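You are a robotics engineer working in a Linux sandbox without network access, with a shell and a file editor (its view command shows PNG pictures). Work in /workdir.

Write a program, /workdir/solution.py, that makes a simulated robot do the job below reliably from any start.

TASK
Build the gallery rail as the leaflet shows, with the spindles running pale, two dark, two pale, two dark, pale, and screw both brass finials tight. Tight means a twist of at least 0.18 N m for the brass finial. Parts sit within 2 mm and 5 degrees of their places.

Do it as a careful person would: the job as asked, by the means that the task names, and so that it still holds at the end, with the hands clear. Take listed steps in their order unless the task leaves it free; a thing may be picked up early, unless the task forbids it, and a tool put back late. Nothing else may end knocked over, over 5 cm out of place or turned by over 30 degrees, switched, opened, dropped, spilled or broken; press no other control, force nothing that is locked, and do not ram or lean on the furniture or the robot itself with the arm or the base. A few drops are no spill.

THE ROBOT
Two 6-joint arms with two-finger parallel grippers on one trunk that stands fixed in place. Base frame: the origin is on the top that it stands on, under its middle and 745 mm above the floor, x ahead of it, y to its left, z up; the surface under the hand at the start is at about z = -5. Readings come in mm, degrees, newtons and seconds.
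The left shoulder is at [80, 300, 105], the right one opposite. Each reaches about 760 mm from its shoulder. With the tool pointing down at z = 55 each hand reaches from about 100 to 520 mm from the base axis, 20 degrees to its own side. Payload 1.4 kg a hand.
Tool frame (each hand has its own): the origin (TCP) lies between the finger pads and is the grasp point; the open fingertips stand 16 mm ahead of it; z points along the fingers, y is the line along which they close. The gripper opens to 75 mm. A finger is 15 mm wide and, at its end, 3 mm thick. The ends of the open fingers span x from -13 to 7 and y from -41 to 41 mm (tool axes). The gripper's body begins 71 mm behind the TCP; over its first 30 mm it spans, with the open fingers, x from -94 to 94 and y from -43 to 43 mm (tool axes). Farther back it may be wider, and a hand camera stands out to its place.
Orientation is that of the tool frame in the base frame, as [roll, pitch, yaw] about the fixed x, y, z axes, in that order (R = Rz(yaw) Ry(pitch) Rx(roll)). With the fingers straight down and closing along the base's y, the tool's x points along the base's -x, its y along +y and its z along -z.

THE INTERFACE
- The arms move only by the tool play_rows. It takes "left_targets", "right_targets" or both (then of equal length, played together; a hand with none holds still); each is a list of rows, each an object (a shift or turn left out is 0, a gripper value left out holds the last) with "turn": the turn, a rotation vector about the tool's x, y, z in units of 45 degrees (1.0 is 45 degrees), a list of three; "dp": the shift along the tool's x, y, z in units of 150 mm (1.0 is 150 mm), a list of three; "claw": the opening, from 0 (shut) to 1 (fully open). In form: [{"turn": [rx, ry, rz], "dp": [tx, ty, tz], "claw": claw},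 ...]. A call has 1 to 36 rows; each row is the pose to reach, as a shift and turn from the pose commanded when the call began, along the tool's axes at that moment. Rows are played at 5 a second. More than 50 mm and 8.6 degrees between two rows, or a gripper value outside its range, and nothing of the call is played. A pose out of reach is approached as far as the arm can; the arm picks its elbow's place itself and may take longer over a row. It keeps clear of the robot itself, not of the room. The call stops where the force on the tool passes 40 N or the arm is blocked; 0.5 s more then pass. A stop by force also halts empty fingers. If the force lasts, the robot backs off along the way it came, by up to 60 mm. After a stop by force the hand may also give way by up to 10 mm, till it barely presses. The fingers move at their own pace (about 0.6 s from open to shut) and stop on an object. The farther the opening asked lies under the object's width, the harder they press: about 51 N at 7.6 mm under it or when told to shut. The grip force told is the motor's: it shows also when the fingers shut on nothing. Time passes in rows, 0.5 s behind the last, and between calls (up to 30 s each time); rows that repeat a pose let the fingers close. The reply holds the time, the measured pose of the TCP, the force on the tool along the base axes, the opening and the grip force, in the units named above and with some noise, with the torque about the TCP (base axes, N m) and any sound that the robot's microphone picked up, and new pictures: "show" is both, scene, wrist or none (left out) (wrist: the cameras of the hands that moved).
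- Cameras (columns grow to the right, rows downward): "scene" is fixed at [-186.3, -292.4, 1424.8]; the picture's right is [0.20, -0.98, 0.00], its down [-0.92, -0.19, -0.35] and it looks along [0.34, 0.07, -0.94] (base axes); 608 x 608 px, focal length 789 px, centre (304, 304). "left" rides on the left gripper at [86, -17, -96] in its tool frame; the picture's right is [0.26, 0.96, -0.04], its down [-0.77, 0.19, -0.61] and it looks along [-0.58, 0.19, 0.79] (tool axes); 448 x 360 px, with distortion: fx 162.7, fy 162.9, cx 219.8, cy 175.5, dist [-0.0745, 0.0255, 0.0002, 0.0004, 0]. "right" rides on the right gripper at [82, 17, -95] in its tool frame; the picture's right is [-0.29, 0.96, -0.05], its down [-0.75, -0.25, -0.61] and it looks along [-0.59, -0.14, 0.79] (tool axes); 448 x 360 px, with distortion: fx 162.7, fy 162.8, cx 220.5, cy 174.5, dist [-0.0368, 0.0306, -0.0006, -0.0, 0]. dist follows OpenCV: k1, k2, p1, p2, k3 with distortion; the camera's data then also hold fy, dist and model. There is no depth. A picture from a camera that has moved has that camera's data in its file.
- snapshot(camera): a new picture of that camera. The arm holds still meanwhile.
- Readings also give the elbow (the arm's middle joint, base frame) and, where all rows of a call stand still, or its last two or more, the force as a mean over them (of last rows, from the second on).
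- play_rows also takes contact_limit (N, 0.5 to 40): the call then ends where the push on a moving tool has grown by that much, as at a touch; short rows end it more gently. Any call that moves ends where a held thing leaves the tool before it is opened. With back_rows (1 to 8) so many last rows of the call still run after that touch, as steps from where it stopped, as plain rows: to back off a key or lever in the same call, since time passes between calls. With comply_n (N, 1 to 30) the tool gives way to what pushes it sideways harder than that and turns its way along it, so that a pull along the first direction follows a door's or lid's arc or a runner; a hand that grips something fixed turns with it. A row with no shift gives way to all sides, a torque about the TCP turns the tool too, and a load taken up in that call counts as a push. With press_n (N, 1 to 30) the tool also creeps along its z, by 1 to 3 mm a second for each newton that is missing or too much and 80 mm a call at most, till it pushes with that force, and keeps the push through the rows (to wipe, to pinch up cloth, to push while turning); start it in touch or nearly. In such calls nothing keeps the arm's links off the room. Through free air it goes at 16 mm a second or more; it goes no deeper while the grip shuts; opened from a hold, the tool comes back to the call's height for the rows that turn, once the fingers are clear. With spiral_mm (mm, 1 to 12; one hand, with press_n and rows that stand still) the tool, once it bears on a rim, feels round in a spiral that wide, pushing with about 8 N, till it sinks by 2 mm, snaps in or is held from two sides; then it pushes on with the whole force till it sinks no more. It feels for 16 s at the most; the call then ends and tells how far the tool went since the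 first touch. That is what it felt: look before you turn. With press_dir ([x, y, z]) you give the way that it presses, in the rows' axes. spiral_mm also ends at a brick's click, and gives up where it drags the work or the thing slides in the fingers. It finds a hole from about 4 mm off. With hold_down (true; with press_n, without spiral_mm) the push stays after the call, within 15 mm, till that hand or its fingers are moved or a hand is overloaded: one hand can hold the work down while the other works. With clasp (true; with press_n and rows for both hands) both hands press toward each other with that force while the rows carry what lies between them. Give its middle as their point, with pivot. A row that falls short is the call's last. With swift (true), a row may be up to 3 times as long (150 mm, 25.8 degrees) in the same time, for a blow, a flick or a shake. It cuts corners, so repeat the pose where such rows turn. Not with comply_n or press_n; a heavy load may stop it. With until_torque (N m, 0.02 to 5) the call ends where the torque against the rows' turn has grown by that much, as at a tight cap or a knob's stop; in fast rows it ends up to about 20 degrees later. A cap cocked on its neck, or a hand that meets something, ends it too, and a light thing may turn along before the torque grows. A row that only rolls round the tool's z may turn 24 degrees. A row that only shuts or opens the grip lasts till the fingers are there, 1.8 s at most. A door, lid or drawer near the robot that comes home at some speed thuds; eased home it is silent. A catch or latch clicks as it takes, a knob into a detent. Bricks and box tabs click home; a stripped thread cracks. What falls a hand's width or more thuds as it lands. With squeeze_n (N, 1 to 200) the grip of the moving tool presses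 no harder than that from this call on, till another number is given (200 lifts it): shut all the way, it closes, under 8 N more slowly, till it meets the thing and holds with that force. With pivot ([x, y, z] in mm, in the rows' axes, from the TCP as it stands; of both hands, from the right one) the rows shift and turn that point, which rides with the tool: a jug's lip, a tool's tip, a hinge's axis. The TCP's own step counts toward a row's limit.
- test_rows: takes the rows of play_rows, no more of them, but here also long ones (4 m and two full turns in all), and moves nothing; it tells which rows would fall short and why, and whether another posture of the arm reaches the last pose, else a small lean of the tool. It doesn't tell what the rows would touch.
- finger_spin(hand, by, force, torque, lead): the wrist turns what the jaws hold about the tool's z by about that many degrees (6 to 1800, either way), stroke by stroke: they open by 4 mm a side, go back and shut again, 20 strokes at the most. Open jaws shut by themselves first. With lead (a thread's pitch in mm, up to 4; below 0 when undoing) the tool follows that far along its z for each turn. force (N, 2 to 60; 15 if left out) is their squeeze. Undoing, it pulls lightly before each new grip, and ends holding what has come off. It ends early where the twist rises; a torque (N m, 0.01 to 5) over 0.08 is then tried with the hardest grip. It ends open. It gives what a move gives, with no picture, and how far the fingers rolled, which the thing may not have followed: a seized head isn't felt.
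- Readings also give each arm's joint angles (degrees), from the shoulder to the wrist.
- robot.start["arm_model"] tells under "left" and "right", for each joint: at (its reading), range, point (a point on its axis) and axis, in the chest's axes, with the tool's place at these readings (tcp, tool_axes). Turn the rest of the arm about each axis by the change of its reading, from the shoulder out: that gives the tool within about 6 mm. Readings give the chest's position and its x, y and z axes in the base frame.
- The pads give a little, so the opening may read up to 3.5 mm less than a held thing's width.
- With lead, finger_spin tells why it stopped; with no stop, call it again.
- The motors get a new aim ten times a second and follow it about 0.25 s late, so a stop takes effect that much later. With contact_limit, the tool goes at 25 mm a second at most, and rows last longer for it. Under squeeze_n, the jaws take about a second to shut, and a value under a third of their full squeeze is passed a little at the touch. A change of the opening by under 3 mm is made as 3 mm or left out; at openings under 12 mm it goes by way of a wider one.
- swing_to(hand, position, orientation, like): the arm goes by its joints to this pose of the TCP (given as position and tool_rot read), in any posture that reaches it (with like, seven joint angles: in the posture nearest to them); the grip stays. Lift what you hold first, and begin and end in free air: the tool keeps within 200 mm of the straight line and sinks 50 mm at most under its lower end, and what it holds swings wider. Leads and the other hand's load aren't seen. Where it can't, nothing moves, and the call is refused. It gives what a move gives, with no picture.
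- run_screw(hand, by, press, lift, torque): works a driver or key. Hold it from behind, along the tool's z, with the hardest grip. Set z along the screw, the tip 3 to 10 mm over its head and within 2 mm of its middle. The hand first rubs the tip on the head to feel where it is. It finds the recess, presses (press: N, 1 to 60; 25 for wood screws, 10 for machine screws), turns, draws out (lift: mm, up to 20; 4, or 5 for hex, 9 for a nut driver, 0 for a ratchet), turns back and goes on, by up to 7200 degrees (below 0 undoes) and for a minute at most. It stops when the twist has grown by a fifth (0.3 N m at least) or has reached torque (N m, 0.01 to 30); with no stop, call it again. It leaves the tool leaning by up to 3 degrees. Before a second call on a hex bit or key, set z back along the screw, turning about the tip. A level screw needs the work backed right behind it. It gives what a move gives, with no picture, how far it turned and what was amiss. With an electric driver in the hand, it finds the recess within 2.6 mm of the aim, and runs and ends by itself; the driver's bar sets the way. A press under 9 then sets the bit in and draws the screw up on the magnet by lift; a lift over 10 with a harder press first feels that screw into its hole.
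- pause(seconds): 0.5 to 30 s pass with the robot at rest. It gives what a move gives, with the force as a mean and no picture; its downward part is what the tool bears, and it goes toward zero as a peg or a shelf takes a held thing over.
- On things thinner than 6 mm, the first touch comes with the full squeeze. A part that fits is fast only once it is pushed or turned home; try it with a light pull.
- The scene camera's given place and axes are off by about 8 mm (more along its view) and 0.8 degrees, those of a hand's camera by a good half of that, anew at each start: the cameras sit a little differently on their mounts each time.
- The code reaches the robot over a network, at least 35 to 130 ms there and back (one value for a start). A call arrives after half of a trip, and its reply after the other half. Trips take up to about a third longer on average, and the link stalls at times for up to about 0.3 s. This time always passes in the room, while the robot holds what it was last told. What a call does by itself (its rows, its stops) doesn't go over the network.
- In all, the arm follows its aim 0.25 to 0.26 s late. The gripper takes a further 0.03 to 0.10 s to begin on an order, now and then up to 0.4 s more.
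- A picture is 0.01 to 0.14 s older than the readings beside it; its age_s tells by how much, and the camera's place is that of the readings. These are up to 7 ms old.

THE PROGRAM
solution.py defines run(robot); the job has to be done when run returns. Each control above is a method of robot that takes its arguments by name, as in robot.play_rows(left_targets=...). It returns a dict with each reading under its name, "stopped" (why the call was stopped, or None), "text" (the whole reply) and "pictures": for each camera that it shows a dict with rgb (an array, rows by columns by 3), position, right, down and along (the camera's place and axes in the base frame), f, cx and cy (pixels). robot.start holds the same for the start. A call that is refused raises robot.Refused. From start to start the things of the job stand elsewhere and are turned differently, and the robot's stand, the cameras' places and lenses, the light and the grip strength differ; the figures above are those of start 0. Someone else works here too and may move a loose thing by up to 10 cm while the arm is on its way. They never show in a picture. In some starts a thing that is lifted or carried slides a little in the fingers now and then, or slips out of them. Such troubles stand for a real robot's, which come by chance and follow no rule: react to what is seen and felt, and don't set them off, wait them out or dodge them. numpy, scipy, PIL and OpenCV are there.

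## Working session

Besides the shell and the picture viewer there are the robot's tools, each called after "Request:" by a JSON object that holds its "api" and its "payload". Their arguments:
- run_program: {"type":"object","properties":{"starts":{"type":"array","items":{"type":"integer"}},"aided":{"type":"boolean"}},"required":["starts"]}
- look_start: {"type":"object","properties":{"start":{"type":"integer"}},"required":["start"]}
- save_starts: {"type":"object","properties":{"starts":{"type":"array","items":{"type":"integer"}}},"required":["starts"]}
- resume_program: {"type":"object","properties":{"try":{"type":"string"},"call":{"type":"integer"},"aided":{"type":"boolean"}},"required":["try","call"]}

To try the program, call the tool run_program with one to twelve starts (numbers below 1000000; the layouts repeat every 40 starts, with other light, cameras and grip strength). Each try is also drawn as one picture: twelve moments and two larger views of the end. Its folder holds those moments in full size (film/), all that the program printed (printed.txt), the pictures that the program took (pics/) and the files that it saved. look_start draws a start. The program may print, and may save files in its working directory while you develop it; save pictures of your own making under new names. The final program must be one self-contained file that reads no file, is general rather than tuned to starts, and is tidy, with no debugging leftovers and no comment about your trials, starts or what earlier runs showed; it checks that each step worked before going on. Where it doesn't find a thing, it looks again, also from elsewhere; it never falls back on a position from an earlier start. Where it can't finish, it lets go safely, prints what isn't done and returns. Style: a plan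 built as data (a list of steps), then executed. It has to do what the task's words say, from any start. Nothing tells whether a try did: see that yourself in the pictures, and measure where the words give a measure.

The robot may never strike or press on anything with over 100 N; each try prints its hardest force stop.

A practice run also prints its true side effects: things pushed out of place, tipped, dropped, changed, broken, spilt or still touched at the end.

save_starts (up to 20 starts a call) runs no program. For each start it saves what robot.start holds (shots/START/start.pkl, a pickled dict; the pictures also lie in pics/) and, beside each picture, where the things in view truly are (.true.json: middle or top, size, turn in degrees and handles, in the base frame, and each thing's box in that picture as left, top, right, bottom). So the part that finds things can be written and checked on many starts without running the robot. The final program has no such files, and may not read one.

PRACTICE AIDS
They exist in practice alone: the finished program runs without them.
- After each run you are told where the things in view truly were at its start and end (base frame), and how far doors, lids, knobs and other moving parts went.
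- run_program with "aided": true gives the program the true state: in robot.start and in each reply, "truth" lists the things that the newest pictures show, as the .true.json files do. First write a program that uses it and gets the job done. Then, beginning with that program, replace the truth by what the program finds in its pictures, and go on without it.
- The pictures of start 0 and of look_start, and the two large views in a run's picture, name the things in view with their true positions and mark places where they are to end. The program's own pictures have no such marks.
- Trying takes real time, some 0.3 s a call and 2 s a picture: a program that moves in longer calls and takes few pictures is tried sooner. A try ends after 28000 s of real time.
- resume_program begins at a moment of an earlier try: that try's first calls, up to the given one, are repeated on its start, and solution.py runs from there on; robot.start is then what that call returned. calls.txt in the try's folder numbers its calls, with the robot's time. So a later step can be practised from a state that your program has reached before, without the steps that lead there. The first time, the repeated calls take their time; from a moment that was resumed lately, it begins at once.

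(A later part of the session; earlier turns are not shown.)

```bash
cd /workdir && cat src/d_shapes.py src/e_views.py
```

```text
# ----------------------------------------------------------------------------- the things of the job

def creases(pieces, rounded):
    """Points strewn along the pieces' edges, the edges' directions, and the normals of the two faces at each."""
    edges = []
    for hull, corner in itertools.product(map(ConvexHull, pieces), range(3)):
        start, end = (hull.points[hull.simplices[:, corner - back]] for back in (1, 2))
        edges.append([start, end - start, hull.equations[:, :3], hull.equations[hull.neighbors[:, corner], :3]])
    starts, ways, one, other = np.concatenate(edges, 1)
    lengths = np.cumsum((np.abs(ways[:, 2]) if rounded else norm(ways)) * (angle_between(one, other) > 1))
    numbers = np.arange(400 if rounded else 80) + 0.5
    chosen = np.searchsorted(lengths, numbers / len(numbers) * lengths[-1])
    return starts[chosen] + ways[chosen] * (numbers[:, None] * 0.618 % 1), unit(ways[chosen]), one[chosen], other[chosen]


@dataclass(eq=False)
class Shape:
    """A kind of thing.  Its frame stands on the middle of its foot, with z along its axis."""
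    name: str
    colour: str                 # which of a view's colour maps shows it
    pieces: list                # corner points of its convex pieces
    boxes: list                 # what a hand must keep clear of
    stances: list               # how it can rest, as its frame in a level frame on the table
    twins: np.ndarray           # the turns that leave it looking the same
    marks: tuple = ()           # rims of holes: points, the ways into the holes, the faces they are in

    def __post_init__(self):
        corners = np.vstack(self.pieces)
        self.bounds = box(corners.min(0), corners.max(0))
        self.middle, self.size = origin(self.bounds.frame), 2 * self.bounds.half
        count = 40 + int(self.size.max() / 4)
        rim = self.bounds.along_edges(count)
        self.around = self.middle + rim + np.sign(rim) * (np.abs(rim) == self.bounds.half) * self.depths(count)
        rim = self.bounds.along_edges(count)
        nearest = corners[norm(rim[:, None] + self.middle - corners).argmin(1)] - self.middle
        rim = rim if len(self.pieces) == 1 else nearest
        self.inside = self.middle + np.sign(rim) * np.maximum(np.abs(rim) - self.depths(count), 0)
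        radius = max(self.size.min() / 2, 3)
        tip = self.bounds.half * (self.size == self.size.max()) * (1 - radius / self.size.max())
        self.balls = ball_row(self.middle - tip, self.middle + tip, np.median(self.bounds.half) * 1.15,
                              int(self.size.max() / radius / 1.5) + 1)
        self.creases = creases(self.pieces, rounded=len(self.pieces[0]) > 8)

    def depths(self, count):
        """Distances from the surface for probes, from close to it to as far as suits the size."""
        return np.geomspace(2, 4 + np.median(self.size) / 4, count)[:, None]

    def busy_parts(self):
        """Convex pieces that cover the edges which it shows; of large things, the faces stay free."""
        if self.size.max() < 150 or len(self.pieces) > 1:
            return self.pieces
        return [self.pieces[0][[corner, corner | bit, corner]] for corner in range(8) for bit in (1, 2, 4) if not corner & bit]


@dataclass(eq=False)
class Thing:
    shape: Shape
    frame: np.ndarray
    label: str = ""
    wear: np.ndarray = 0.0      # added costs of the grips that have been used on it
    turned: float = 0.0         # how far it has been screwed down
    doubtful: bool = False      # it may not be where the frame says
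    misfits: int = 0            # how often it did not go all the way into a seat
    false_alarms: int = 0       # how often it was missed and then found in the same place

    def least_share(self):
        """How much of its outline has to show for it to count as seen."""
        return (0.62 if self.shape is FINIAL else 0.5) * 0.75 ** self.false_alarms

    def boxes(self):
        return [part.moved(self.frame) for part in self.shape.boxes]

    def middle(self):
        return origin(self.frame @ shift(self.shape.middle))

    def probes(self):
        return place(self.frame, self.shape.inside)

    def contents(self):
        return [Thing(SPINDLE, self.frame @ shift(hole)) for hole in BLOCK_HOLES if self.shape is SPINDLE_BLOCK]


def circle(count):
    return rotation(np.arange(count)[:, None] * 360 / count * UP)[:, :, 0]


def turned(*sections):
    """Convex pieces of a turned part, each from its heights and radii."""
    return [np.vstack([circle(20) * radius + height * UP for height, radius in section]) for section in sections]


def upright(width, depth, bottom, top):
    return box((-width / 2, -depth / 2, bottom), (width / 2, depth / 2, top))


def spins(count):
    return turn(UP, np.arange(count) * 360 / count)


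def lying(length, radius):
    return shift((-length / 2, 0, radius)) @ turn(Y, 90)


def rims(centres, radius, face, square=False):
    """Marks for round or square holes in a face that looks up (1) or down (-1)."""
    ways = np.repeat(circle(4), 2, 0) if square else circle(8)
    along = np.cross(ways, UP) * np.resize([0.45, -0.45], 8)[:, None] * square
    points = np.vstack([centre + (ways + along) * radius for centre in np.array(centres, float)])
    return points, np.tile(-ways, (len(centres), 1)), np.tile(face * UP, (len(points), 1))


def brim(width, height):
    """Marks where the sides of a square post meet its top."""
    faces = np.repeat(circle(4), 5, 0)
    points = width * (faces / 2 + np.cross(faces, UP) * np.resize(np.linspace(-1, 1, 5) / 3, 20)[:, None])
    return points + height * UP, np.tile(UP, (20, 1)), faces


def boxy(name, colour, boxes, stances, twins, *marks):
    return Shape(name, colour, [part.corners() for part in boxes], boxes, stances, twins,
                 tuple(np.vstack(column) for column in zip(*marks)))


AS_IS = np.eye(4)
HOLES = [np.array([40.0 * number - 140, 0, 0]) for number in range(8)]
RODS = [np.array([-180.0, 0, 0]), np.array([180.0, 0, 0])]
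BOARD_THICKNESS, ROD_TOP, POST_HEIGHT, RAIL_THICKNESS = 28.0, 87.0, 60.0, 16.0
TABLE, SPINDLE_TENON, TOP_TENON, POST_TENON = -BOARD_THICKNESS, 15.0, 8.0, 17.0
PARTS_TOP = TABLE + 92          # no loose part stands higher
LEAD_IN, PITCH = 5.0, 1.0       # how far a finial slips over its rod unturned, and how far a turn takes it
BLOCK_HOLES = [np.array([x, y, 24 - SPINDLE_TENON]) for x in (-25.0, 25.0) for y in (-66, -22, 22, 66)]

BOARD = boxy("board", "warm", [box((-215, -25, -BOARD_THICKNESS), (215, 85, 0))], [], spins(1))
BOARD_TOP = boxy("board top", "warm", [box((-215, -25, -0.01), (215, 85, 0))], [], spins(1),
                 rims(HOLES, 4.2, 1), rims(RODS, 8.2, 1, square=True))
CLAMPS = boxy("clamps", "any", [upright(66, 32, -BOARD_THICKNESS, 18).moved(shift((x, 67, 0))) for x in (-231, 231)],
              [], spins(1))
ROD = Shape("rod", "any", turned([(0, 2.9), (ROD_TOP, 2.9)]), [upright(6, 6, 0, ROD_TOP)], [], spins(1))
SPINDLE = Shape("spindle", "any",
                turned([(0, 2.6), (1.5, 4), (15, 4)], [(15, 8), (21.5, 8), (24, 5)],
                       [(24, 4.8), (30, 7.3), (35, 8), (42, 7.2), (57, 4.6)], [(57, 5.5), (60, 5.5)],
                       [(60, 7), (75, 7)], [(75, 4), (81.5, 4), (83, 2.6)]),
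                [upright(8, 8, 0, 83), upright(15, 15, 15, 75)], [lying(83, 8)], spins(24))
POST = boxy("post", "warm", [upright(24, 24, POST_TENON, 77), upright(16, 16, 0, POST_TENON)],
            [AS_IS, lying(77, 12), shift(77 * UP) @ turn(X, 180)], spins(4), brim(24, 77))
RAIL = boxy("rail", "warm", [upright(400, 26, 0, RAIL_THICKNESS)], [AS_IS], spins(2),
            rims([rod + RAIL_THICKNESS * UP for rod in RODS], 3.5, 1))
FINIAL = Shape("finial", "warm",
               turned([(0.6, 10.5), (3.2, 10.5), (5.6, 7)], [(5.6, 6.8), (10, 6.8)],
                      [(10, 6.8), (13.5, 10.6), (17.5, 12.2), (25.5, 12.2), (30, 10.4), (33.6, 6.6), (37.4, 0.6)]),
               [upright(22, 22, 0, 36)], [lying(38, 13), AS_IS, shift(34 * UP) @ turn(X, 180)], spins(24))
GALLERY = boxy("gallery", "warm", [upright(400, 26, 0, POST_HEIGHT + RAIL_THICKNESS)], [], spins(1))
SPINDLE_BLOCK = boxy("spindle block", "any", [upright(90, 176, 0, 24)], [AS_IS], spins(2))
POST_BLOCK = boxy("post block", "dark", [upright(110, 60, 0, 24)],
                  [AS_IS, shift((0, 12, 30)) @ turn(X, 90), lying(24, 55)], spins(2))
LEAFLET = boxy("leaflet", "bright", [upright(420, 4, 0, 304)], [turn(X, -30)], spins(1))
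LEAFLET.boxes.append(box((-210, 0, 0), (210, 195, 6)).moved(turn(X, 30)))

# ----------------------------------------------------------------------------- pictures

TINTS = np.array([[1, 0, 0.06], [-1, 0.3, 0.06], [0, -0.3, 0.06]], np.float32)
SHADES = np.array([[0.33, 1.5, 0], [0.33, -1.5, 1], [0.33, 0, -1]], np.float32)
GAMMA, EDGE_NOISE, EDGE_BIAS, FAINT_EDGE = 2.2, 0.45, 0.25, 0.02
NEAREST = 12.0


def ramp(image, low, high):
    """From -1 at the low value to 1 at the high one."""
    return np.clip(2 * (image - low) / (high - low) - 1, -1, 1)


def excess(one, other):
    """By what share one colour channel outweighs another."""
    return (one - other) / (np.abs(one + other) + 20)


def camera_pose(picture):
    left, _, right = np.linalg.svd(np.column_stack([picture[axis] for axis in ("right", "down", "along")]))
    return pose(left @ right, picture["position"])


class View:
    """A picture without lens distortion, its camera's pose, and where the robot fills it."""

    def __init__(self, picture, frame, arm=None, joints=None):
        self.frame, self.arm, self.joints = frame, arm, joints
        self.anchored = 0.0         # how much of the board's outline fits, if its pose was set by the board
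        self.slack = 0.01           # by how many pixels it may disagree with other views
        self.focal = picture["f"]
        self.centre = np.array([picture["cx"], picture["cy"]])
        height, width = picture["rgb"].shape[:2]
        self.size = np.array([width, height])
        lens, plain = (np.array([[self.focal, 0, self.centre[0]], [0, fy, self.centre[1]], [0, 0, 1]])
                       for fy in (picture.get("fy", self.focal), self.focal))
        columns, rows = cv2.initUndistortRectifyMap(lens, np.array(picture.get("dist", np.zeros(5)), float), None,
                                                    plain, (width, height), cv2.CV_32FC1)
        self.image = cv2.remap(np.ascontiguousarray(picture["rgb"], np.uint8), columns, rows, cv2.INTER_CUBIC)
        self.blind = ((columns < 2) | (rows < 2) | (columns > width - 3) | (rows > height - 3)).astype(np.uint8)
        self.blind[[0, 1, -2, -1]] = self.blind[:, [0, 1, -2, -1]] = 1

    @property
    def eye(self):
        return origin(self.frame)

    @property
    def rgb(self):
        return self.image.astype(np.float32)

    @lru_cache(maxsize=6)
    def tints(self, brass):
        """The picture in the colours that bring out the edges of wood, or those of brass."""
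        if brass:
            return excess(self.rgb[..., 1:2], self.rgb[..., 2:]) * np.float32([9, 0, 0])
        return 55 * (self.rgb / 120) ** GAMMA @ TINTS

    def local(self, points):
        return (points - self.eye) @ self.frame[:3, :3]

    def flatten(self, local):
        """Pixels of points in the camera's frame; far outside the picture for those behind it."""
        depth = local[..., 2:]
        return np.where(depth > 1, local[..., :2] / np.maximum(depth, 1) * self.focal + self.centre, -1e4)

    def project(self, points):
        return self.flatten(self.local(points))

    def look_up(self, image, pixels):
        cells = np.clip(pixels + 0.5, 0, self.size - 1).astype(int)
        return image[cells[..., 1], cells[..., 0]]

    def hull(self, corners):
        """The corners of a convex piece that outline it, in order and in the camera's frame."""
        local = self.local(corners)
        ahead, behind = local[local[:, 2] >= NEAREST], local[local[:, 2] < NEAREST]
        if len(ahead) and len(behind):
            share = (ahead[:, None, 2:] - NEAREST) / (ahead[:, None, 2:] - behind[:, 2:])
            ahead = np.vstack([ahead, *(ahead[:, None] + share * (behind - ahead[:, None]))])
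        if len(ahead) < 3:
            return None
        return ahead[cv2.convexHull(self.flatten(ahead).astype(np.float32), returnPoints=False)[:, 0]]

    def mask(self, pieces, balls=(), margin=2):
        """The pixels that convex pieces and balls fill."""
        image = np.zeros(self.blind.shape, np.uint8)
        for hull in map(self.hull, pieces):
            if hull is not None:
                cv2.fillConvexPoly(image, np.round(self.flatten(hull)).astype(np.int32), 1)
        for ball in balls:
            way = unit(ball[:3] - self.eye)
            side = unit(np.cross(way, (0.6, 0.1, 0.8)))
            hull = self.hull(ball[:3] + ball[3] * 1.05 * circle(12)[:, :2] @ (side, np.cross(way, side)))
            if hull is not None:
                cv2.fillConvexPoly(image, np.round(self.flatten(hull)).astype(np.int32), 1)
        return cv2.dilate(image, np.ones((2 * margin + 1,) * 2, np.uint8))

    def colour_map(self, colour, known=()):
        """1 where the picture has that colour, -1 where it has not, 0 on the robot and on known things."""
        red, green, blue = np.moveaxis(cv2.GaussianBlur(self.rgb, (0, 0), 0.7), -1, 0)
        redness, yellowness = excess(red, green), excess(green, blue)
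        table = (self.blind == 0) & (redness <= np.percentile(redness[self.blind == 0], 25))
        redness, yellowness = redness - np.median(redness[table]), yellowness - np.median(yellowness[table])
        brightness = green / np.median(green[table])
        image = ramp(redness, 0.03, 0.07)
        if colour == "warm":
            image = np.minimum(image, ramp(redness + yellowness / 2, 0.08, 0.16))
        elif colour == "dark":
            image = np.minimum(image, ramp(brightness, 1.0, 0.8))
        elif colour == "bright":
            image = np.minimum(image, ramp(brightness, 0.7, 1.0))
        pieces = [place(thing.frame, piece) for thing in known for piece in thing.shape.pieces]
        return image * (1 - (self.blind | self.mask(pieces, margin=3)))

    def edge_map(self, known):
        """For each pixel, the doubled direction across an edge that no known thing explains; up to 1 long."""
        down, right = np.gradient(np.log(cv2.GaussianBlur(self.rgb, (0, 0), 0.8) + 10) @ SHADES, axis=(0, 1))
        ways = np.stack([(right ** 2 - down ** 2).sum(-1), (2 * right * down).sum(-1)], -1)
        levels = norm(ways) + ndimage.maximum_filter(norm(ways), 5) / 2 + FAINT_EDGE ** 2
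        explained = self.mask([place(thing.frame, piece) for thing in known for piece in thing.shape.busy_parts()])
        return np.float32(1.5 * ways * ((1 - (self.blind | explained)) / levels)[..., None])

    def hole_map(self):
        """1 on small dark spots within brighter wood, fading over a few pixels around them."""
        red = cv2.GaussianBlur(self.rgb[..., 0], (0, 0), 0.7)
        around = cv2.morphologyEx(red, cv2.MORPH_CLOSE, np.ones((11, 11)))
        wood = cv2.blur(self.colour_map("warm"), (13, 13)) > 0.5
        spots = wood & (red < 0.8 * around) & (red == ndimage.minimum_filter(red, 7))
        return 1 / (1 + (ndimage.distance_transform_edt(~spots) / 4) ** 2) * (1 - self.blind)

    def hidden(self, points, things):
        """Which points lie outside the picture, on the robot, or behind one of the things."""
        hidden = self.look_up(self.blind, self.project(points)) > 0
        for thing in things:
            for part in thing.boxes():
                hidden |= part.entry(self.eye, points - self.eye, margin=2.0) < 0.98
        return hidden

    def presence(self, image, shape, frames):
        """1 where the colour map shows the shape at a pose and stops at its outline, -1 where not; less from afar."""
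        between = inverse(self.frame) @ frames
        probes = self.look_up(image, self.flatten(place(between, shape.inside)))
        inside = probes.sum(-1) / np.maximum(np.abs(probes).sum(-1), 0.4 * len(shape.inside))
        likely = inside > 0
        eyes = origin(inverse(between[likely]))[:, None]
        clear = np.isinf(shape.bounds.entry(eyes, shape.around - eyes, margin=1.0))
        probes = self.look_up(image, self.flatten(place(between[likely], shape.around))) * clear
        inside[likely] *= np.maximum(-probes, 0).sum(-1) / np.maximum(np.abs(probes).sum(-1), 0.15 * len(shape.around))
        return inside * np.minimum(np.median(shape.size) * self.focal / norm(origin(between)) / 12, 1) ** 2

    def likeness(self, image, shape, frames):
        """What share of the shape's edges the edge map shows at each pose."""
        points, ways, *faces = shape.creases
        between = inverse(self.frame) @ frames
        one, other = (origin(inverse(between)) @ face.T > (points * face).sum(-1) for face in faces)
        shown = (one != other) | one & (angle_between(*faces) > 80)
        pixels, ahead = (self.flatten(place(between, each)[shown]) for each in (points, points + ways))
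        (right, down), (plus, cross) = unit(ahead - pixels).T, self.look_up(image, pixels).T
        agreement = np.minimum(plus * (down ** 2 - right ** 2) - 2 * cross * right * down, 1)
        totals, counts = (np.bincount(np.nonzero(shown)[0], each, len(frames))
                          for each in (agreement, 1 - self.look_up(self.blind, pixels) / 2))
        return totals / np.maximum(counts, 1)

    def coverage(self, image, shape, expected):
        """A score for poses near the expected one: how much of the colour the shape's box covers there."""
        core = self.mask([place(expected, shape.bounds.corners())]) * (1 - self.blind)
        pixels = np.argwhere(ndimage.maximum_filter(core, 71) * (image != 0))[:, ::-1]
        sample = pixels[RANDOM.permutation(len(pixels))[:2000]]
        rays = np.column_stack([sample - self.centre, np.full(len(sample), self.focal)])
        values = self.look_up(image, sample) * len(pixels) / max(len(sample), 1) / max(core.sum(), 500)

        def score(frames):
            cameras = inverse(frames) @ self.frame
            ways = rays @ np.swapaxes(cameras[:, :3, :3], 1, 2)
            return np.isfinite(shape.bounds.entry(origin(cameras)[:, None], ways)) @ values

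        return score

    def outline(self, shape, frame):
        """Points of the shape, in its own frame, where the picture should show an edge, and the ways out."""
        hulls = [hull for hull in (self.hull(place(frame, piece)) for piece in shape.pieces) if hull is not None]
        points, normals, borders = [np.zeros((0, 3))], [np.zeros((0, 2))], []
        for hull in hulls:
            pixels = self.flatten(hull)
            outward = unit((np.roll(pixels, -1, 0) - pixels)[:, ::-1] * (1, -1))
            borders.append((outward, (outward * pixels).sum(-1)))
            lengths = np.append(0, np.cumsum(norm(np.roll(hull, -1, 0) - hull)))
            stations = np.linspace(0, lengths[-1], 200 + int(lengths[-1]), endpoint=False)
            rim = np.column_stack([np.interp(stations, lengths[:-1], column, period=lengths[-1]) for column in hull.T])
            walked = np.cumsum(norm(np.diff(np.clip(self.flatten(rim), 0, self.size), axis=0)))
            chosen = np.flatnonzero(np.diff(walked // (2 + walked[-1] / 300), prepend=0))
            points.append(rim[chosen])
            normals.append(outward[np.searchsorted(lengths, stations[chosen], "right") - 1])
        points, normals = np.vstack(points), np.vstack(normals)
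        beside = self.flatten(points) + 1.5 * normals
        for outward, reach in borders:
            free = (beside @ outward.T - reach).max(-1) > 0.7
            points, normals, beside = points[free], normals[free], beside[free]
        return place(inverse(frame) @ self.frame, points), normals

    def rims(self, shape, frame):
        """The shape's marks that face the camera, as points in its own frame and ways out in the picture."""
        points, ways, faces = shape.marks
        facing = (unit(origin(inverse(frame) @ self.frame) - points) * faces).sum(-1) > 0.25
        points, ways, faces = points[facing], ways[facing], faces[facing]
        here, along, out = (self.project(place(frame, points + step)) for step in (0, np.cross(ways, faces), ways))
        normals = unit((along - here)[:, ::-1] * (1, -1))
        return points, normals * np.sign((normals * (out - here)).sum(-1))[:, None]

    def edges(self, shape, pixels, normals, reach):
        """How far along each normal the colour leaves that of the inside, and whether it clearly does."""
        offsets = np.arange(-reach - 2, reach + 2.1, 0.5)
        spots = (pixels[:, None] + offsets[:, None] * normals[:, None]).astype(np.float32)
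        tints = self.tints(shape is FINIAL)
        profile = cv2.remap(tints, spots[..., 0], spots[..., 1], cv2.INTER_LINEAR)
        own = 9 * X if shape is FINIAL else np.median(self.look_up(tints, pixels - min(reach, 3) * normals), 0)
        slope = ndimage.gaussian_filter1d(profile, 1.4, axis=1, order=1)
        strength = norm(slope)
        peak = (strength >= np.roll(strength, 1, 1)) & (strength > np.roll(strength, -1, 1))
        merit = strength * peak * (((profile - own) * slope).sum(-1) > 0) * np.exp(-(offsets / reach) ** 2)
        merit[:, np.abs(offsets) > reach] = 0
        rows, best = np.arange(len(pixels)), np.clip(merit.argmax(1), 1, len(offsets) - 2)
        before, at, after = (strength[rows, best + step] for step in (-1, 0, 1))
        between = np.clip((before - after) / np.minimum(before - 2 * at + after, -1e-6) / 2, -1, 1)
        return offsets[best] + between / 2, (merit[rows, best] > 0) & (at > 0.15 + 0.05 * profile[..., 2].max(1))


@dataclass
class Fit:
    frame: np.ndarray
    information: np.ndarray     # what the pictures alone tell about a step of the frame
    in_sight: int               # how many points of the outline should show
    matched: int                # how many of them lie on an edge

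    @property
    def share(self):
        return self.matched / max(self.in_sight, 1)


def looseness(turns, shifts):
    """The information of a guess that may be off by these angles and lengths along its own axes."""
    return np.diag(np.concatenate([np.broadcast_to(turns, 3), np.broadcast_to(shifts, 3)]) ** -2.0)


def steadfast(way):
    """The information that a guess is right along this direction."""
    step = np.append(np.zeros(3), unit(way))
    return 10 * np.outer(step, step)


def compare(view, shape, frame, stance, others, reach, skew):
    """How far the clear edges are off the outline, how steps and the view's skew move it, and its points in sight."""
    points, normals = view.outline(shape, frame @ stance)
    if shape.marks and reach <= 3:
        points, normals = map(np.vstack, zip((points, normals), view.rims(shape, frame @ stance)))
    visible = ~view.hidden(place(frame @ stance, points), others)
    if not visible.any():
        return np.zeros(0), np.zeros((0, 6)), np.zeros((0, 3)), 0
    points, normals = place(stance, points[visible]), normals[visible]
    moved = view.project(place(nudged(frame, np.vstack([np.zeros(6), np.eye(6) * 0.01])), points))
    offsets, clear = view.edges(shape, moved[0] + skew[:2] + skew[2] * normals, normals, reach)
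    slopes = ((moved[1:] - moved[0]) * normals).sum(-1).T / 0.01
    return offsets[clear], slopes[clear], np.column_stack([normals, np.ones(len(points))])[clear], len(points)


def fit(views, shape, guess, prior, others, reaches=(4, 3, 2, 2), stance=AS_IS, start=np.zeros(6)):
    """The frame near the guess in which the shape, standing in that stance, lies on the views' edges.

    Each view has a skew of its own: a shift within its slack, and a widening of all outlines.
    """
    frame, skews = nudged(guess, start), np.zeros((len(views), 3))
    prior = block_diag(prior, *(np.diag(np.array([view.slack, view.slack, EDGE_BIAS]) ** -2) for view in views))
    for reach in reaches:
        misses, slopes, skewing, counts = zip(*(compare(view, shape, frame, stance, others, reach, skew)
                                                for view, skew in zip(views, skews)))
        rows, misses = np.hstack([np.vstack(slopes), block_diag(*skewing)]), np.concatenate(misses)
        step, pull = np.zeros(len(prior)), prior @ np.append(difference(frame, guess), -skews)
        for scale in (reach, reach / 2, reach / 4, reach / 4):
            weights = 1 / (1 + ((misses - rows @ step) / scale) ** 2) / (EDGE_NOISE * reach / 2) ** 2
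            covariance = np.linalg.inv(rows.T * weights @ rows + prior)
            step = covariance @ (rows.T * weights @ misses + pull)
        frame, skews = nudged(frame, step[:6]), skews + step[6:].reshape(-1, 3)
        skews[:, 2] = np.clip(skews[:, 2], -2 * EDGE_BIAS, 2 * EDGE_BIAS)
    matched = int((np.abs(misses - rows @ step) < 1).sum())
    return Fit(frame, np.linalg.inv(covariance[:6, :6]) - prior[:6, :6], sum(counts), matched)


def best_fit(views, shape, guess, prior, others, stance=AS_IS, starts=20):
    """The best of several fits that start all over the guess's leeway, and then all along its widest axis."""
    def merit(result):
        step = difference(guess, result.frame)
        return result.matched * (3 - 1 / max(result.share, 0.1)) - step @ prior @ step

    def best_step(steps):
        fits = (fit(views, shape, guess, prior, others, (4, 3, 3, 2), stance, step) for step in steps)
        return difference(guess, max(fits, key=merit).frame)

    spread = np.linalg.inv(prior)
    step = best_step(RANDOM.multivariate_normal(np.zeros(6), spread, starts) * np.linspace(0, 1.4, starts)[:, None])
    widest = 3 + np.diag(spread)[3:].argmax()
    count = int(0.7 * np.sqrt(spread[widest, widest]))
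    step = best_step(step + 4 * np.arange(-count, count + 1)[:, None] * np.eye(6)[widest])
    return fit(views, shape, guess, prior, others, (3, 2, 2), stance, step)
```

```bash
cd /workdir && cat src/c_kinematics.py src/f_calibration.py src/g_paths.py
```

```text
# ----------------------------------------------------------------------------- the robot's shape

SIDES = {"left": 1, "right": -1}
JOINT_LOW = np.array([-148.0, -88, 2, -88, 2, -118])
JOINT_HIGH = np.array([173.0, 118, 175, 88, 178, 118])
SHOULDER_OUT, UPPER_ARM, WRIST = 20.0, 264.0, 74.05
FOREARM = np.array([-60.0, 0, 245])
HAND = np.array([44.0, 0, 166.3])
FULL_OPENING = 75.0
TOOL_DOWN = pose(np.diag([-1.0, 1, -1]))


def shoulder(side):
    return np.array([60.0, 300 * side, 105])


def joint_axes(side):
    return np.array([-side * UP, Y, Y, Y, -side * X, -side * UP])


def link_frames(side, joints):
    """The frames of the six links, the last with its origin at the TCP."""
    angles = np.asarray(joints, float) - [0, 0, 0, 0, 90, 0]
    offsets = np.array([shoulder(side), SHOULDER_OUT * X, UPPER_ARM * UP, FOREARM, WRIST * UP, 0 * X])
    steps = pose(rotation(angles[..., None] * joint_axes(side)), offsets)
    frames = list(itertools.accumulate(np.moveaxis(steps, -3, 0), np.matmul))
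    return frames[:5] + [frames[5] @ shift(HAND)]


def tool_pose(side, joints):
    return link_frames(side, joints)[5]


def joints_for(side, tool):
    """Joint angles for tool poses, whatever the joints' ranges; NaN beyond the arm's length."""
    wrist = origin(tool @ shift(-HAND)) - shoulder(side)
    swing = np.degrees(np.arctan2(wrist[..., 1], wrist[..., 0]))
    axes = turn(UP, -swing) @ tool
    yaw = np.degrees(np.arcsin(np.clip(-axes[..., 1, 2], -1, 1)))
    pitch = np.arctan2(axes[..., 0, 2], axes[..., 2, 2]) % (2 * np.pi)
    rest = turn(X, -yaw) @ turn(Y, -np.degrees(pitch)) @ axes
    roll = np.degrees(np.arctan2(rest[..., 1, 0], rest[..., 0, 0]))
    out = norm(wrist[..., :2]) - SHOULDER_OUT - WRIST * np.sin(pitch)
    up = wrist[..., 2] - WRIST * np.cos(pitch)
    length, crank = norm(FOREARM), np.arctan2(-FOREARM[0], FOREARM[2])
    cosine = (out ** 2 + up ** 2 - UPPER_ARM ** 2 - length ** 2) / (2 * UPPER_ARM * length)
    bend = np.where(np.abs(cosine) <= 1, np.arccos(np.clip(cosine, -1, 1)), np.nan)
    lean = np.arctan2(out, up) - np.arctan2(length * np.sin(bend), UPPER_ARM + length * np.cos(bend))
    pitches = np.degrees([lean, bend + crank, pitch - lean - bend - crank])
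    return np.stack([-side * swing, *pitches, 90 - side * yaw, -side * roll], -1)


def gravity_torques(side, joints):
    """Roughly what the arm's weight asks of its second to fifth joint, in N m."""
    frames, axes = link_frames(side, joints), joint_axes(side)
    masses = ((1, 1.5, (0, 0, 132)), (2, 1.0, (-50, 0, 120)), (3, 0.6, (-20, 0, 40)), (5, 0.9, (-44, 0, -110)))
    torques = np.zeros(np.shape(joints)[:-1] + (4,))
    for link, mass, centre in masses:
        middle = origin(frames[link]) + frames[link][..., :3, :3] @ centre
        for joint in range(1, min(link, 4) + 1):
            lever, axis = middle - origin(frames[joint]), frames[joint][..., :3, :3] @ axes[joint]
            torques[..., joint - 1] += 9.81e-3 * mass * (lever[..., 0] * axis[..., 1] - lever[..., 1] * axis[..., 0])
    return torques


# A finger by its cross sections along the tool's z: z, the x of its back edge, its thickness.
FINGER_FRONT = 7.0
FINGER_SECTIONS = ((16, -3, 3), (8, -10, 4), (1, -16, 5), (-7, -25, 7), (-16, -34, 9), (-26, -46, 13),
                   (-38, -68, 17), (-48, -94, 21), (-70, -94, 22))
PALM = box((-94, -45, -200), (9, 45, -62))


def finger_balls():
    rows = []
    for z, back, thickness in FINGER_SECTIONS[:-2] + ((-57, -94, 22),):
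        radius = max(thickness / 2, 2.0)
        y, z = thickness / 2, min(z, 16 - radius)
        count = min(int((FINGER_FRONT - back) / radius / 1.8) + 1, 5)
        rows.append(ball_row((back + radius, y, z), (FINGER_FRONT - radius, y, z), radius, count))
    return np.vstack(rows)


FINGER_BALLS = finger_balls()
PALM_BALLS = np.vstack([ball_row((-83, y, -85), (-4, y, -85), 15, 4) for y in (-32, 0, 32)]
                       + [ball_row((-44, 0, -108), (-44, 0, -166), 36, 3), [(-83, 0, -98, 18)]])
LINK_BALLS = (np.vstack([ball_row((0, 0, -80), (0, 0, -40), 42, 2), [(15, 0, 0, 50)]]),
              np.vstack([ball_row((0, 0, 55), (0, 0, 215), 40, 5), [(0, 0, UPPER_ARM, 55)]]),
              np.vstack([ball_row((-60, 0, 70), (-60, 0, 200), 40, 4), [(-45, 0, 20, 55)]]),
              np.array([(0, 0, 0, 47), (-45, 0, 25, 38), (-52, 0, WRIST, 40)]))
TRUNK_BALLS = np.vstack([[(0, 0, 10, 58), (0, 0, 60, 42)], ball_row((-15, 0, 100), (-150, 0, 620), 30, 14),
                         ball_row((-150, 0, 650), (-130, 0, 740), 30, 3),
                         ball_row((-80, -35, 780), (-80, 35, 780), 75, 2)])
FOOT_PLATES = [box((24, 300 * side - 100, -12), (96, 300 * side + 100, 5)) for side in SIDES.values()]


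def hand_balls(side, opening):
    """Balls that cover the fingers, the palm and the camera, in the tool frame."""
    finger = FINGER_BALLS + (0, opening / 2, 0, 0)
    camera = [ball_row((5, -3 * side, -120), (65, -14 * side, -113), 10, 4), [(92, -18 * side, -108, 20)]]
    return np.vstack([finger, finger * (1, -1, 1, 1), PALM_BALLS] + camera)


def hand_outlines(opening):
    """Corner points of convex pieces that make up the fingers and the palm, in the tool frame."""
    sections = [grid((back, FINGER_FRONT), (opening / 2, opening / 2 + thickness), (z,))
                for z, back, thickness in FINGER_SECTIONS]
    pieces = [np.vstack(pair) for pair in zip(sections, sections[1:])]
    return pieces + [piece * (1, -1, 1) for piece in pieces] + [PALM.corners()]


def arm_balls(side, stand, joints, carried):
    """Balls that cover the links, followed by those given in the tool frame."""
    frames = stand @ np.array(link_frames(side, joints))
    parts = [move_balls(frame, balls) for frame, balls in zip(frames, LINK_BALLS)]
    return np.concatenate(parts + [move_balls(frames[5], carried)], -2)


# ----------------------------------------------------------------------------- what the readings miss

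# An arm's errors: joint offsets, sag per N m, and steps of the camera on its mount and of the arm on its foot.
OFFSETS, SAG, MOUNT, FOOT = slice(0, 6), slice(6, 10), slice(10, 16), slice(16, 22)
USUAL_ERRORS = np.array([0] * 6 + [0.03, 0.07, 0.3, 0.8] + [0] * 12)
ERROR_SPREAD = np.array([1.2, 0.7, 0.9, 2, 2, 3] + [0.02, 0.05, 0.1, 0.25] + [0.5] * 3 + [4] * 3 + [0.3, 1, 0.1, 2, 2.5, 1.5])
JOINT_PLAY = np.array([0.14, 0.06, 0.06, 0.08, 0.08, 0.1])
BOARD_SPREAD = np.array([15.0, 15, 5, 3])
TABLE_HEIGHT = -5.0


def true_joints(side, joints, errors):
    return joints + errors[..., OFFSETS] + (errors[..., SAG] * gravity_torques(side, joints)) @ np.eye(6)[1:5]


def footing(side, errors):
    """How the whole arm stands off its drawing, in the base frame."""
    return nudged(shift(shoulder(side)), errors[..., FOOT]) @ shift(-shoulder(side))


@dataclass
class Sighting:
    """The board as a hand's camera saw it."""
    side: int
    joints: np.ndarray
    board: np.ndarray
    information: np.ndarray


class Calibration:
    """Finds the board's place and each arm's errors from all sightings of the board."""

    def __init__(self, mounts):
        self.mounts = mounts
        self.values = np.concatenate([(0, 0, BOARD_THICKNESS + TABLE_HEIGHT, 0), USUAL_ERRORS, USUAL_ERRORS])
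        self.expected = self.values.copy()
        self.spread = np.concatenate([BOARD_SPREAD, ERROR_SPREAD, ERROR_SPREAD])
        self.covariance = np.diag(self.spread ** 2)
        self.sightings = []
        self.proven = set()         # the sides whose sightings agree with one another

    @staticmethod
    def columns(side):
        """Where the board's place and this arm's errors stand among the values."""
        return np.concatenate([np.arange(4), 4 + np.arange(len(ERROR_SPREAD)) + len(ERROR_SPREAD) * (side < 0)])

    def errors(self, side):
        return self.values[self.columns(side)[4:]]

    def board(self):
        return flat(self.values[:4])

    def expect_board(self, spot):
        self.values[:4] = self.expected[:4] = spot

    def knows(self, arm):
        return arm is not None and arm.side in self.proven

    def mount(self, side):
        return nudged(self.mounts[side], self.errors(side)[MOUNT])

    def predict(self, side, joints):
        """The board in the camera's frame at each of these readings, and its step for each value."""
        values = self.values[self.columns(side)]
        values = values + np.vstack([0 * values, 0.01 * np.eye(len(values))])[:, None]
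        errors = values[..., 4:]
        tools = footing(side, errors) @ tool_pose(side, true_joints(side, joints, errors))
        boards = inverse(tools @ nudged(self.mounts[side], errors[..., MOUNT])) @ flat(values[..., :4])
        return boards[0], np.moveaxis(difference(boards[0], boards[1:]), 0, -1) / 0.01

    @staticmethod
    def play(slopes):
        """The covariance of the board's step that the joints' play makes."""
        return slopes[..., 4:10] * JOINT_PLAY ** 2 @ np.swapaxes(slopes[..., 4:10], -1, -2)

    def doubt(self, side, joints):
        """The covariance of the board's step from where a picture at these readings should show it."""
        slopes, columns = self.predict(side, joints[None])[1][0], self.columns(side)
        return slopes @ self.covariance[np.ix_(columns, columns)] @ slopes.T + self.play(slopes)

    def weigh(self, side, sightings):
        boards, slopes = self.predict(side, np.array([sighting.joints for sighting in sightings]))
        misses = difference(boards, np.array([sighting.board for sighting in sightings]))
        information = np.array([sighting.information for sighting in sightings])
        return misses, slopes, information @ np.linalg.inv(np.eye(6) + self.play(slopes) @ information)

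    def solve(self, rounds):
        for _ in range(rounds):
            information, pull = np.diag(self.spread ** -2), (self.expected - self.values) / self.spread ** 2
            for side in {sighting.side for sighting in self.sightings}:
                misses, slopes, weights = self.weigh(side, [each for each in self.sightings if each.side == side])
                surprise = np.einsum("ni,nij,nj->n", misses, weights, misses)
                weights = weights / (1 + surprise / (20 + 3 * np.median(surprise)))[:, None, None]
                columns = self.columns(side)
                information[np.ix_(columns, columns)] += np.einsum("nia,nij,njb->ab", slopes, weights, slopes)
                pull[columns] += np.einsum("nia,nij,nj->a", slopes, weights, misses)
            self.covariance = np.linalg.inv(information)
            self.values = self.values + self.covariance @ pull

    def add(self, sighting):
        """Takes a sighting in; gives the joints' play that explains what is left of it."""
        self.sightings = [each for each in self.sightings
                          if each.side != sighting.side or norm(each.joints - sighting.joints) > 2] + [sighting]
        self.solve(1 if sighting.side in self.proven else 3)
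        miss, slopes, weights = (each[0] for each in self.weigh(sighting.side, [sighting]))
        return JOINT_PLAY ** 2 * (slopes[:, 4:10].T @ weights @ miss)

    def rest_on(self, sightings):
        self.sightings = sightings
        self.solve(3)

# ----------------------------------------------------------------------------- finding ways

SWEEP = np.array([6.0, 6, 6, 3.5, 3, 2.5])      # about how far a degree of each joint moves the hand
JOINT_RESERVE = np.array([3.0, 3, 22, 3, 12, 3])
ROBOT_GAP, TRAVEL_GAP = 35.0, 18.0


class Trouble(Exception):
    """A step cannot go on as planned."""


def joint_room(joints):
    """How many degrees the joints have left before one of them is into its reserve."""
    return np.minimum(joints - JOINT_LOW - JOINT_RESERVE, JOINT_HIGH - np.minimum(JOINT_RESERVE, 12) - joints).min(-1)


def in_range(joints, reserve=0.0):
    return joint_room(joints) >= reserve


def effort(start, end):
    return norm((end - start) * SWEEP)


def stretch(start, end, spacing=10.0):
    return np.linspace(start, end, int(effort(start, end) / spacing) + 2)


@dataclass
class Room:
    """What one arm has to keep clear of."""
    side: int
    stand: np.ndarray           # the frame in which its joints are reckoned
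    carried: np.ndarray         # balls that cover the hand and its load, in the tool frame
    boxes: list
    robot: np.ndarray           # balls that cover the rest of the robot
    floor: float                # how low it may come beyond its own foot

    def clearance(self, joints):
        """The smallest gap at each of these postures; a gap to the robot counts for less."""
        balls = arm_balls(self.side, self.stand, joints, self.carried)
        trunk, links = len(LINK_BALLS[0]), sum(map(len, LINK_BALLS))
        own, balls = balls[:, :trunk + len(LINK_BALLS[1])], balls[:, trunk:]
        centres, radii = balls[..., :3], balls[..., 3]
        gaps = centres[..., 2] - radii - np.where(np.arange(radii.shape[1]) < 2, TABLE, self.floor)
        for part in self.boxes:
            near = centres[..., 2] - radii < part.corners()[:, 2].max() + 2 * TRAVEL_GAP
            gaps[near] = np.minimum(gaps[near], part.distance(centres[near]) - radii[near])
        bulky = balls[:, radii[0] > 8]
        others = (cdist(bulky[..., :3].reshape(-1, 3), self.robot[:, :3]) - self.robot[:, 3]).min(1)
        others = (others.reshape(len(balls), -1) - bulky[..., 3]).min(1)
        hand = balls[:, links - trunk:][:, self.carried[:, 3] > 8]
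        itself = (norm(hand[:, :, None, :3] - own[:, None, :, :3]) - hand[:, :, None, 3] - own[:, None, :, 3]).min((1, 2))
        return np.minimum(gaps.min(1), np.minimum(others, itself) - ROBOT_GAP + TRAVEL_GAP)

    def way(self, start, goal):
        """Postures that lead from one to the other through free air; it may be tight near both ends."""
        ends = np.array([start, goal])
        tight = self.clearance(ends) - 1

        def free_part(one, other):
            path = stretch(one, other)
            needed = np.minimum((tight + 0.12 * effort(ends, path[:, None])).min(1), TRAVEL_GAP)
            return path[:np.append(self.clearance(path) < needed, True).argmax()], len(path)

        def free(one, other):
            path, length = free_part(one, other)
            return len(path) == length

        def grow(tree, target):
            branch = min(tree, key=lambda branch: effort(branch[-1], target))
            path, length = free_part(branch[-1], target)
            if len(path) > 2 or len(path) == length:
                tree.append(branch + [path[-1 if len(path) == length else -2]])
            return len(path) == length

        trees = [[start]], [[goal]]
        for number in range(400):
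            one, other = trees[number % 2], trees[1 - number % 2]
            if number:
                target = start + RANDOM.random() * (goal - start) + RANDOM.normal(size=6) * min(8 + number / 2, 45)
                grow(one, np.clip(target, JOINT_LOW + JOINT_RESERVE, JOINT_HIGH - np.minimum(JOINT_RESERVE, 12)))
            if grow(other, one[-1][-1]):
                return shortened(trees[0][-1] + trees[1][-1][::-1][1:], free)
        raise Trouble("there is no free way for the arm")


def shortened(corners, free):
    for _ in range(25 * (len(corners) > 2)):
        first, last = np.sort(RANDOM.integers(len(corners) - 1, size=2))
        one, other = (corners[index] + RANDOM.random() * (corners[index + 1] - corners[index]) for index in (first, last))
        if first < last and free(one, other):
            corners = corners[:first + 1] + [one, other] + corners[last + 1:]
    return np.vstack([stretch(one, other, 5.0) for one, other in zip(corners, corners[1:])])
```

```bash
cd /workdir && cat src/h_arm.py
```

```text
# ----------------------------------------------------------------------------- the robot at work

ROW_SHIFT, ROW_TURN, MOST_ROWS = 44.0, 7.6, 36
LAG_SHARE = np.array([0.6, 0.6, 0.3])
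OUT_OF_REACH = "out of reach"
PARKED = np.array([-70.0, 0, 88, 84, 90, 0])


class Bench:
    """The robot and what is known of the things before it.  Poses are in the board's frame."""

    def __init__(self, robot):
        self.robot, self.reply = robot, robot.start
        self.arms = [Arm(self, name) for name in SIDES]
        self.calibration = Calibration({arm.side: arm.field.frame for arm in self.arms})
        self.things, self.views, self.scene = [], [], None
        self.board_found = False
        self.floor = PARTS_TOP      # how low the arms may go; the table, once the parts are known

    def call(self, control, **arguments):
        try:
            self.reply = getattr(self.robot, control)(**arguments)
        except self.robot.Refused as refusal:
            raise Trouble(f"the robot refused a move ({refusal})") from refusal
        return self.reply

    def base(self):
        return inverse(self.calibration.board())

    def but(self, *things):
        return [thing for thing in self.things if thing not in things]

    def all_of(self, *shapes):
        return [thing for thing in self.things if thing.shape in shapes]

    def near(self, point):
        return [thing for thing in self.things if min(part.distance(point) for part in thing.boxes()) < 15]

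    def loads(self):
        return [Thing(arm.held.shape, arm.load_frame()) for arm in self.arms if arm.held]

    @contextmanager
    def imagined(self, added=(), without=()):
        """Lets things count as there, or as not there, for a while."""
        self.things = self.but(*without) + list(added)
        try:
            yield
        finally:
            self.things = self.but(*added) + list(without)

    def blank_robot(self, view, own=None):
        """Marks the pixels that the robot fills."""
        pieces = [part.moved(self.base()).corners() for part in FOOT_PLATES]
        balls = [move_balls(self.base(), TRUNK_BALLS)]
        for arm in self.arms:
            if arm is own:
                tool = view.frame @ inverse(self.calibration.mount(arm.side))
                pieces += [place(tool, piece) for piece in hand_outlines(arm.opening)]
            balls.append(arm_balls(arm.side, arm.stand(), arm.true(arm.joints), arm.balls()[:0 if arm is own else None]))
        view.blind |= view.mask(pieces, margin=3 if self.calibration.knows(own) else 8)
        view.blind |= view.mask([], np.vstack(balls), margin=3)


class Arm:
    def __init__(self, bench, name):
        self.bench, self.name, self.side = bench, name, SIDES[name]
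        self.trim = np.zeros(6)     # the joints' play, as last seen
        self.held = self.grip = self.first_grip = None
        self.watched = None         # the point of the other hand's work that it has its camera on
        self.command = self.read_tool()
        picture = bench.robot.start["pictures"][name]
        self.field = View(picture, inverse(self.command) @ camera_pose(picture))    # what its camera takes in well
        self.field.blind = ndimage.maximum_filter(self.field.blind, 41) | self.field.mask(hand_outlines(FULL_OPENING), margin=10)

    @property
    def other(self):
        return next(arm for arm in self.bench.arms if arm is not self)

    def reading(self, name):
        return self.bench.reply[f"{self.name}_{name}"]

    def read_tool(self):
        return pose(Rotation.from_euler("xyz", self.reading("tool_rot"), degrees=True).as_matrix(), self.reading("position"))

    @property
    def joints(self):
        joints = joints_for(self.side, self.read_tool())
        return joints if np.isfinite(joints).all() else np.delete(self.reading("joint angles"), 2)

    @property
    def opening(self):
        return self.reading("gripper_width")

    def true(self, joints):
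        return true_joints(self.side, joints, self.bench.calibration.errors(self.side)) + self.trim

    def stand(self):
        return self.bench.base() @ footing(self.side, self.bench.calibration.errors(self.side))

    def tool(self, joints=None):
        """Where the tool truly is at these readings."""
        return self.stand() @ tool_pose(self.side, self.true(self.joints if joints is None else joints))

    def posture(self, tools):
        """The readings at which the tool truly is at these poses."""
        wanted = joints_for(self.side, inverse(self.stand()) @ tools)
        known = np.isfinite(wanted).all(-1, keepdims=True)
        wanted = joints = np.where(known, wanted, JOINT_LOW - 90)
        for _ in range(2):
            joints = joints + wanted - self.true(joints)
        return joints

    def balls(self, opening=None, load=None):
        """Balls that cover the hand and a load, which is a shape and its frame in the tool's."""
        balls = hand_balls(self.side, self.opening if opening is None else opening)
        return balls if load is None else np.vstack([balls, move_balls(load[1], load[0].balls)])

    def load(self):
        return self.held and (self.held.shape, self.grip)

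    def load_frame(self):
        return self.tool() @ self.grip

    def room(self, opening=None, load=None, without=(), alone=True):
        """What this arm has to keep clear of; alone, it takes the other arm to be parked."""
        base, other = self.bench.base(), self.other
        boxes = [part for thing in self.bench.but(*without) for part in thing.boxes()]
        boxes += [Box(base @ plate.frame, plate.half + 28) for plate in FOOT_PLATES]
        rest = arm_balls(other.side, base, PARKED if alone else other.joints, other.balls(load=other.load()))
        return Room(self.side, self.stand(), self.balls(opening, load), boxes,
                    np.vstack([move_balls(base, TRUNK_BALLS), rest[rest[:, 3] > 8]]), self.bench.floor)

    def play(self, tools, opening=None, **options):
        """Plays one row for each pose; tells why the robot stopped early, if it did."""
        rows = [{"turn": list(step[:3] / 45), "dp": list(step[3:] / 150)} for step in difference(self.command, tools)]
        if opening is not None:
            rows = [dict(row, claw=float(np.clip(opening / FULL_OPENING, 0, 1))) for row in rows]
        self.command = self.read_tool()
        reply = self.bench.call("play_rows", **{f"{self.name}_targets": rows}, **options)
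        stopped = reply["stopped"] or (OUT_OF_REACH if OUT_OF_REACH in reply["text"] else None)
        self.command = self.read_tool() if stopped else tools[-1]
        report(reply, self)  # dev
        if self.held and self.opening < self.held.shape.size.min() / 2 - 1:
            thing, self.held = self.held, None
            thing.frame = self.load_frame()
            self.bench.things = self.bench.but(thing) + [thing]
            raise Trouble(f"the {thing.shape.name} slipped out of the fingers")
        return stopped

    def follow(self, path, speed=1.0, opening=None, **options):
        """Moves along postures that lie close together, at a share of the top speed, working off part of the lag."""
        lag = origin(self.read_tool()) - origin(self.command)
        self.command = shift(lag * LAG_SHARE) @ self.command
        self.command = self.command @ pose(rotation(difference(self.command, self.read_tool())[:3] * LAG_SHARE[2]))
        tools = np.concatenate([[self.command], tool_pose(self.side, path)])
        steps = difference(tools[:-1], tools[1:])
        clock = np.maximum(norm(steps[:, :3]) / ROW_TURN, norm(steps[:, 3:]) / ROW_SHIFT)
        clock = np.cumsum(np.append(clock[0] * speed, clock[1:] / speed))
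        ticks = np.linspace(0, clock[-1], int(clock[-1]) + 2)[1:]
        tools = tool_pose(self.side, np.column_stack([np.interp(ticks, clock, column) for column in path.T]))
        for first in range(0, len(tools), MOST_ROWS):
            if stopped := self.play(tools[first:first + MOST_ROWS], opening, **options):
                return stopped
        return None

    def line(self, target, speed=0.4, partly=False, **options):
        """Takes the tool straight to a pose or, partly, as far toward it as the arm reaches."""
        start = self.tool()
        step = difference(start, target)
        path = self.posture(blend(start, target, np.linspace(0, 1, int(max(norm(step[:3]), norm(step[3:]) / 4)) + 2)))
        reached = np.append(((path < JOINT_LOW - 3) | (path > JOINT_HIGH + 3)).any(-1), True).argmax()
        if reached < len(path) and not partly:
            raise Trouble(f"the {self.name} arm does not reach that far")
        return self.follow(path[:reached], speed, **options) if reached > 1 else None

    def settle(self, target, within=0.6, tries=4):
        """Works off what the joints' friction leaves between the tool and a pose, sideways above all."""
        for _ in range(tries):
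            if norm((origin(self.tool()) - origin(target)) * (1, 1, 0.25)) < within:
                return
            self.line(target)

    def sink(self, depth, force, stir=0.0):
        """Moves down, in circles of so many mm, until it is that deep or meets that force."""
        steps = np.linspace(0, -depth, min(int(abs(depth) / (0.8 if stir else 2)) + 2, MOST_ROWS))[1:, None]
        tools = shift(steps * self.stand()[2, :3] + stir * np.resize(circle(8), (len(steps), 3))) @ self.command
        return self.play(tools, contact_limit=force)

    def relax(self):
        """Takes the strain off whatever the hand presses on."""
        step = difference(self.command, self.read_tool())
        if norm(step) > 4:
            self.play(blend(self.command, self.read_tool(), np.linspace(0, 1, int(norm(step) / 7) + 3)[1:MOST_ROWS]))

    def travel(self, goal, opening=None, alone=True):
        """Goes to a posture through free air, after the other arm has made way."""
        if alone:
            self.other.park()
        self.trim, self.watched = np.zeros(6), None
        for _ in range(4):
            widest = self.opening if opening is None else max(opening, self.opening)
            path = self.room(widest, self.load(), alone=False).way(self.true(self.joints), self.true(goal))
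            stopped = self.follow(path + np.linspace(self.joints - path[0], goal - path[-1], len(path)), opening=opening)
            if effort(self.joints, goal) < 25:
                return
            if stopped not in (None, OUT_OF_REACH):
                raise Trouble(f"the {self.name} arm was stopped on its way ({stopped})")
            trace(self.name, "fell short", self.joints - goal)  # dev
        raise Trouble(f"the {self.name} arm does not get where it should")

    def park(self):
        if effort(self.joints, PARKED) > 30:
            self.travel(PARKED, alone=False)

    def fingers(self, opening):
        self.play(np.array([self.command] * 3), opening)

    def look(self):
        """A picture from this hand; where it shows the board, it also improves the calibration."""
        calibration = self.bench.calibration
        picture = self.bench.robot.snapshot(camera=self.name)["pictures"][self.name]
        joints = joints_for(self.side, camera_pose(picture) @ inverse(calibration.mounts[self.side]))
        view = View(picture, self.tool(joints) @ calibration.mount(self.side), self, joints)
        self.bench.blank_robot(view, self)
        if self.bench.board_found:
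            self.sight_board(view)
        seen(view)  # dev
        return view

    def sight_board(self, view):
        calibration = self.bench.calibration
        doubt = calibration.doubt(self.side, view.joints)
        view.frame = self.tool(view.joints) @ calibration.mount(self.side)
        covers = self.bench.but(*self.bench.all_of(BOARD)) + self.bench.loads()
        found = align(view, doubt, covers, widely=not calibration.knows(self))
        step = difference(AS_IS, found.frame)
        credible = found.matched >= 45 and found.share >= 0.72 and step @ np.linalg.solve(doubt, step) < 45
        view.anchored = found.share * credible
        if found.matched > 20: trace(self.name, "board", found.matched, found.share, step, step @ np.linalg.solve(doubt, step))  # dev
        if view.anchored:
            self.trim = calibration.add(Sighting(self.side, view.joints, inverse(view.frame) @ found.frame, found.information))
            view.frame = self.tool(view.joints) @ calibration.mount(self.side)


def align(view, doubt, covers, widely=True):
    """Where the view shows the board, whose step from its expected pose has this covariance."""
    spread, prior = np.linalg.cholesky(doubt), np.linalg.inv(doubt) / 3
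    if not widely or view.hidden(BOARD.inside, []).mean() > 0.85:
        return fit([view], BOARD_TOP, AS_IS, prior, covers)
    covered, holes = view.coverage(view.colour_map("warm"), BOARD, AS_IS), view.hole_map()

    def score(steps):
        frames = nudged(AS_IS, steps @ spread.T)
        return covered(frames) + view.look_up(holes, view.project(place(frames, HOLES))).mean(-1) - norm(steps) ** 2 / 200

    def fits_from(guess):
        return [fit([view], BOARD_TOP, guess, prior, moved(covers, guess), reaches)
                for reaches in ((3, 3, 2, 2), (6, 5, 4, 3, 2, 2))]

    fits = fits_from(AS_IS)
    while len(fits) < 12 and not any(each.share > 0.95 for each in fits):
        fits += fits_from(nudged(AS_IS, spread @ climb(score, RANDOM.normal(size=(500, 6)), 0.6, kept=15)[0]))
        best = max(fits, key=lambda each: each.share).frame
        fits += fits_from(best @ shift(HOLES[1] - HOLES[0])) + fits_from(best @ shift(HOLES[0] - HOLES[1]))
    return max(fits, key=lambda each: each.share)


def moved(things, frame):
    return [Thing(thing.shape, frame @ thing.frame) for thing in things]
```

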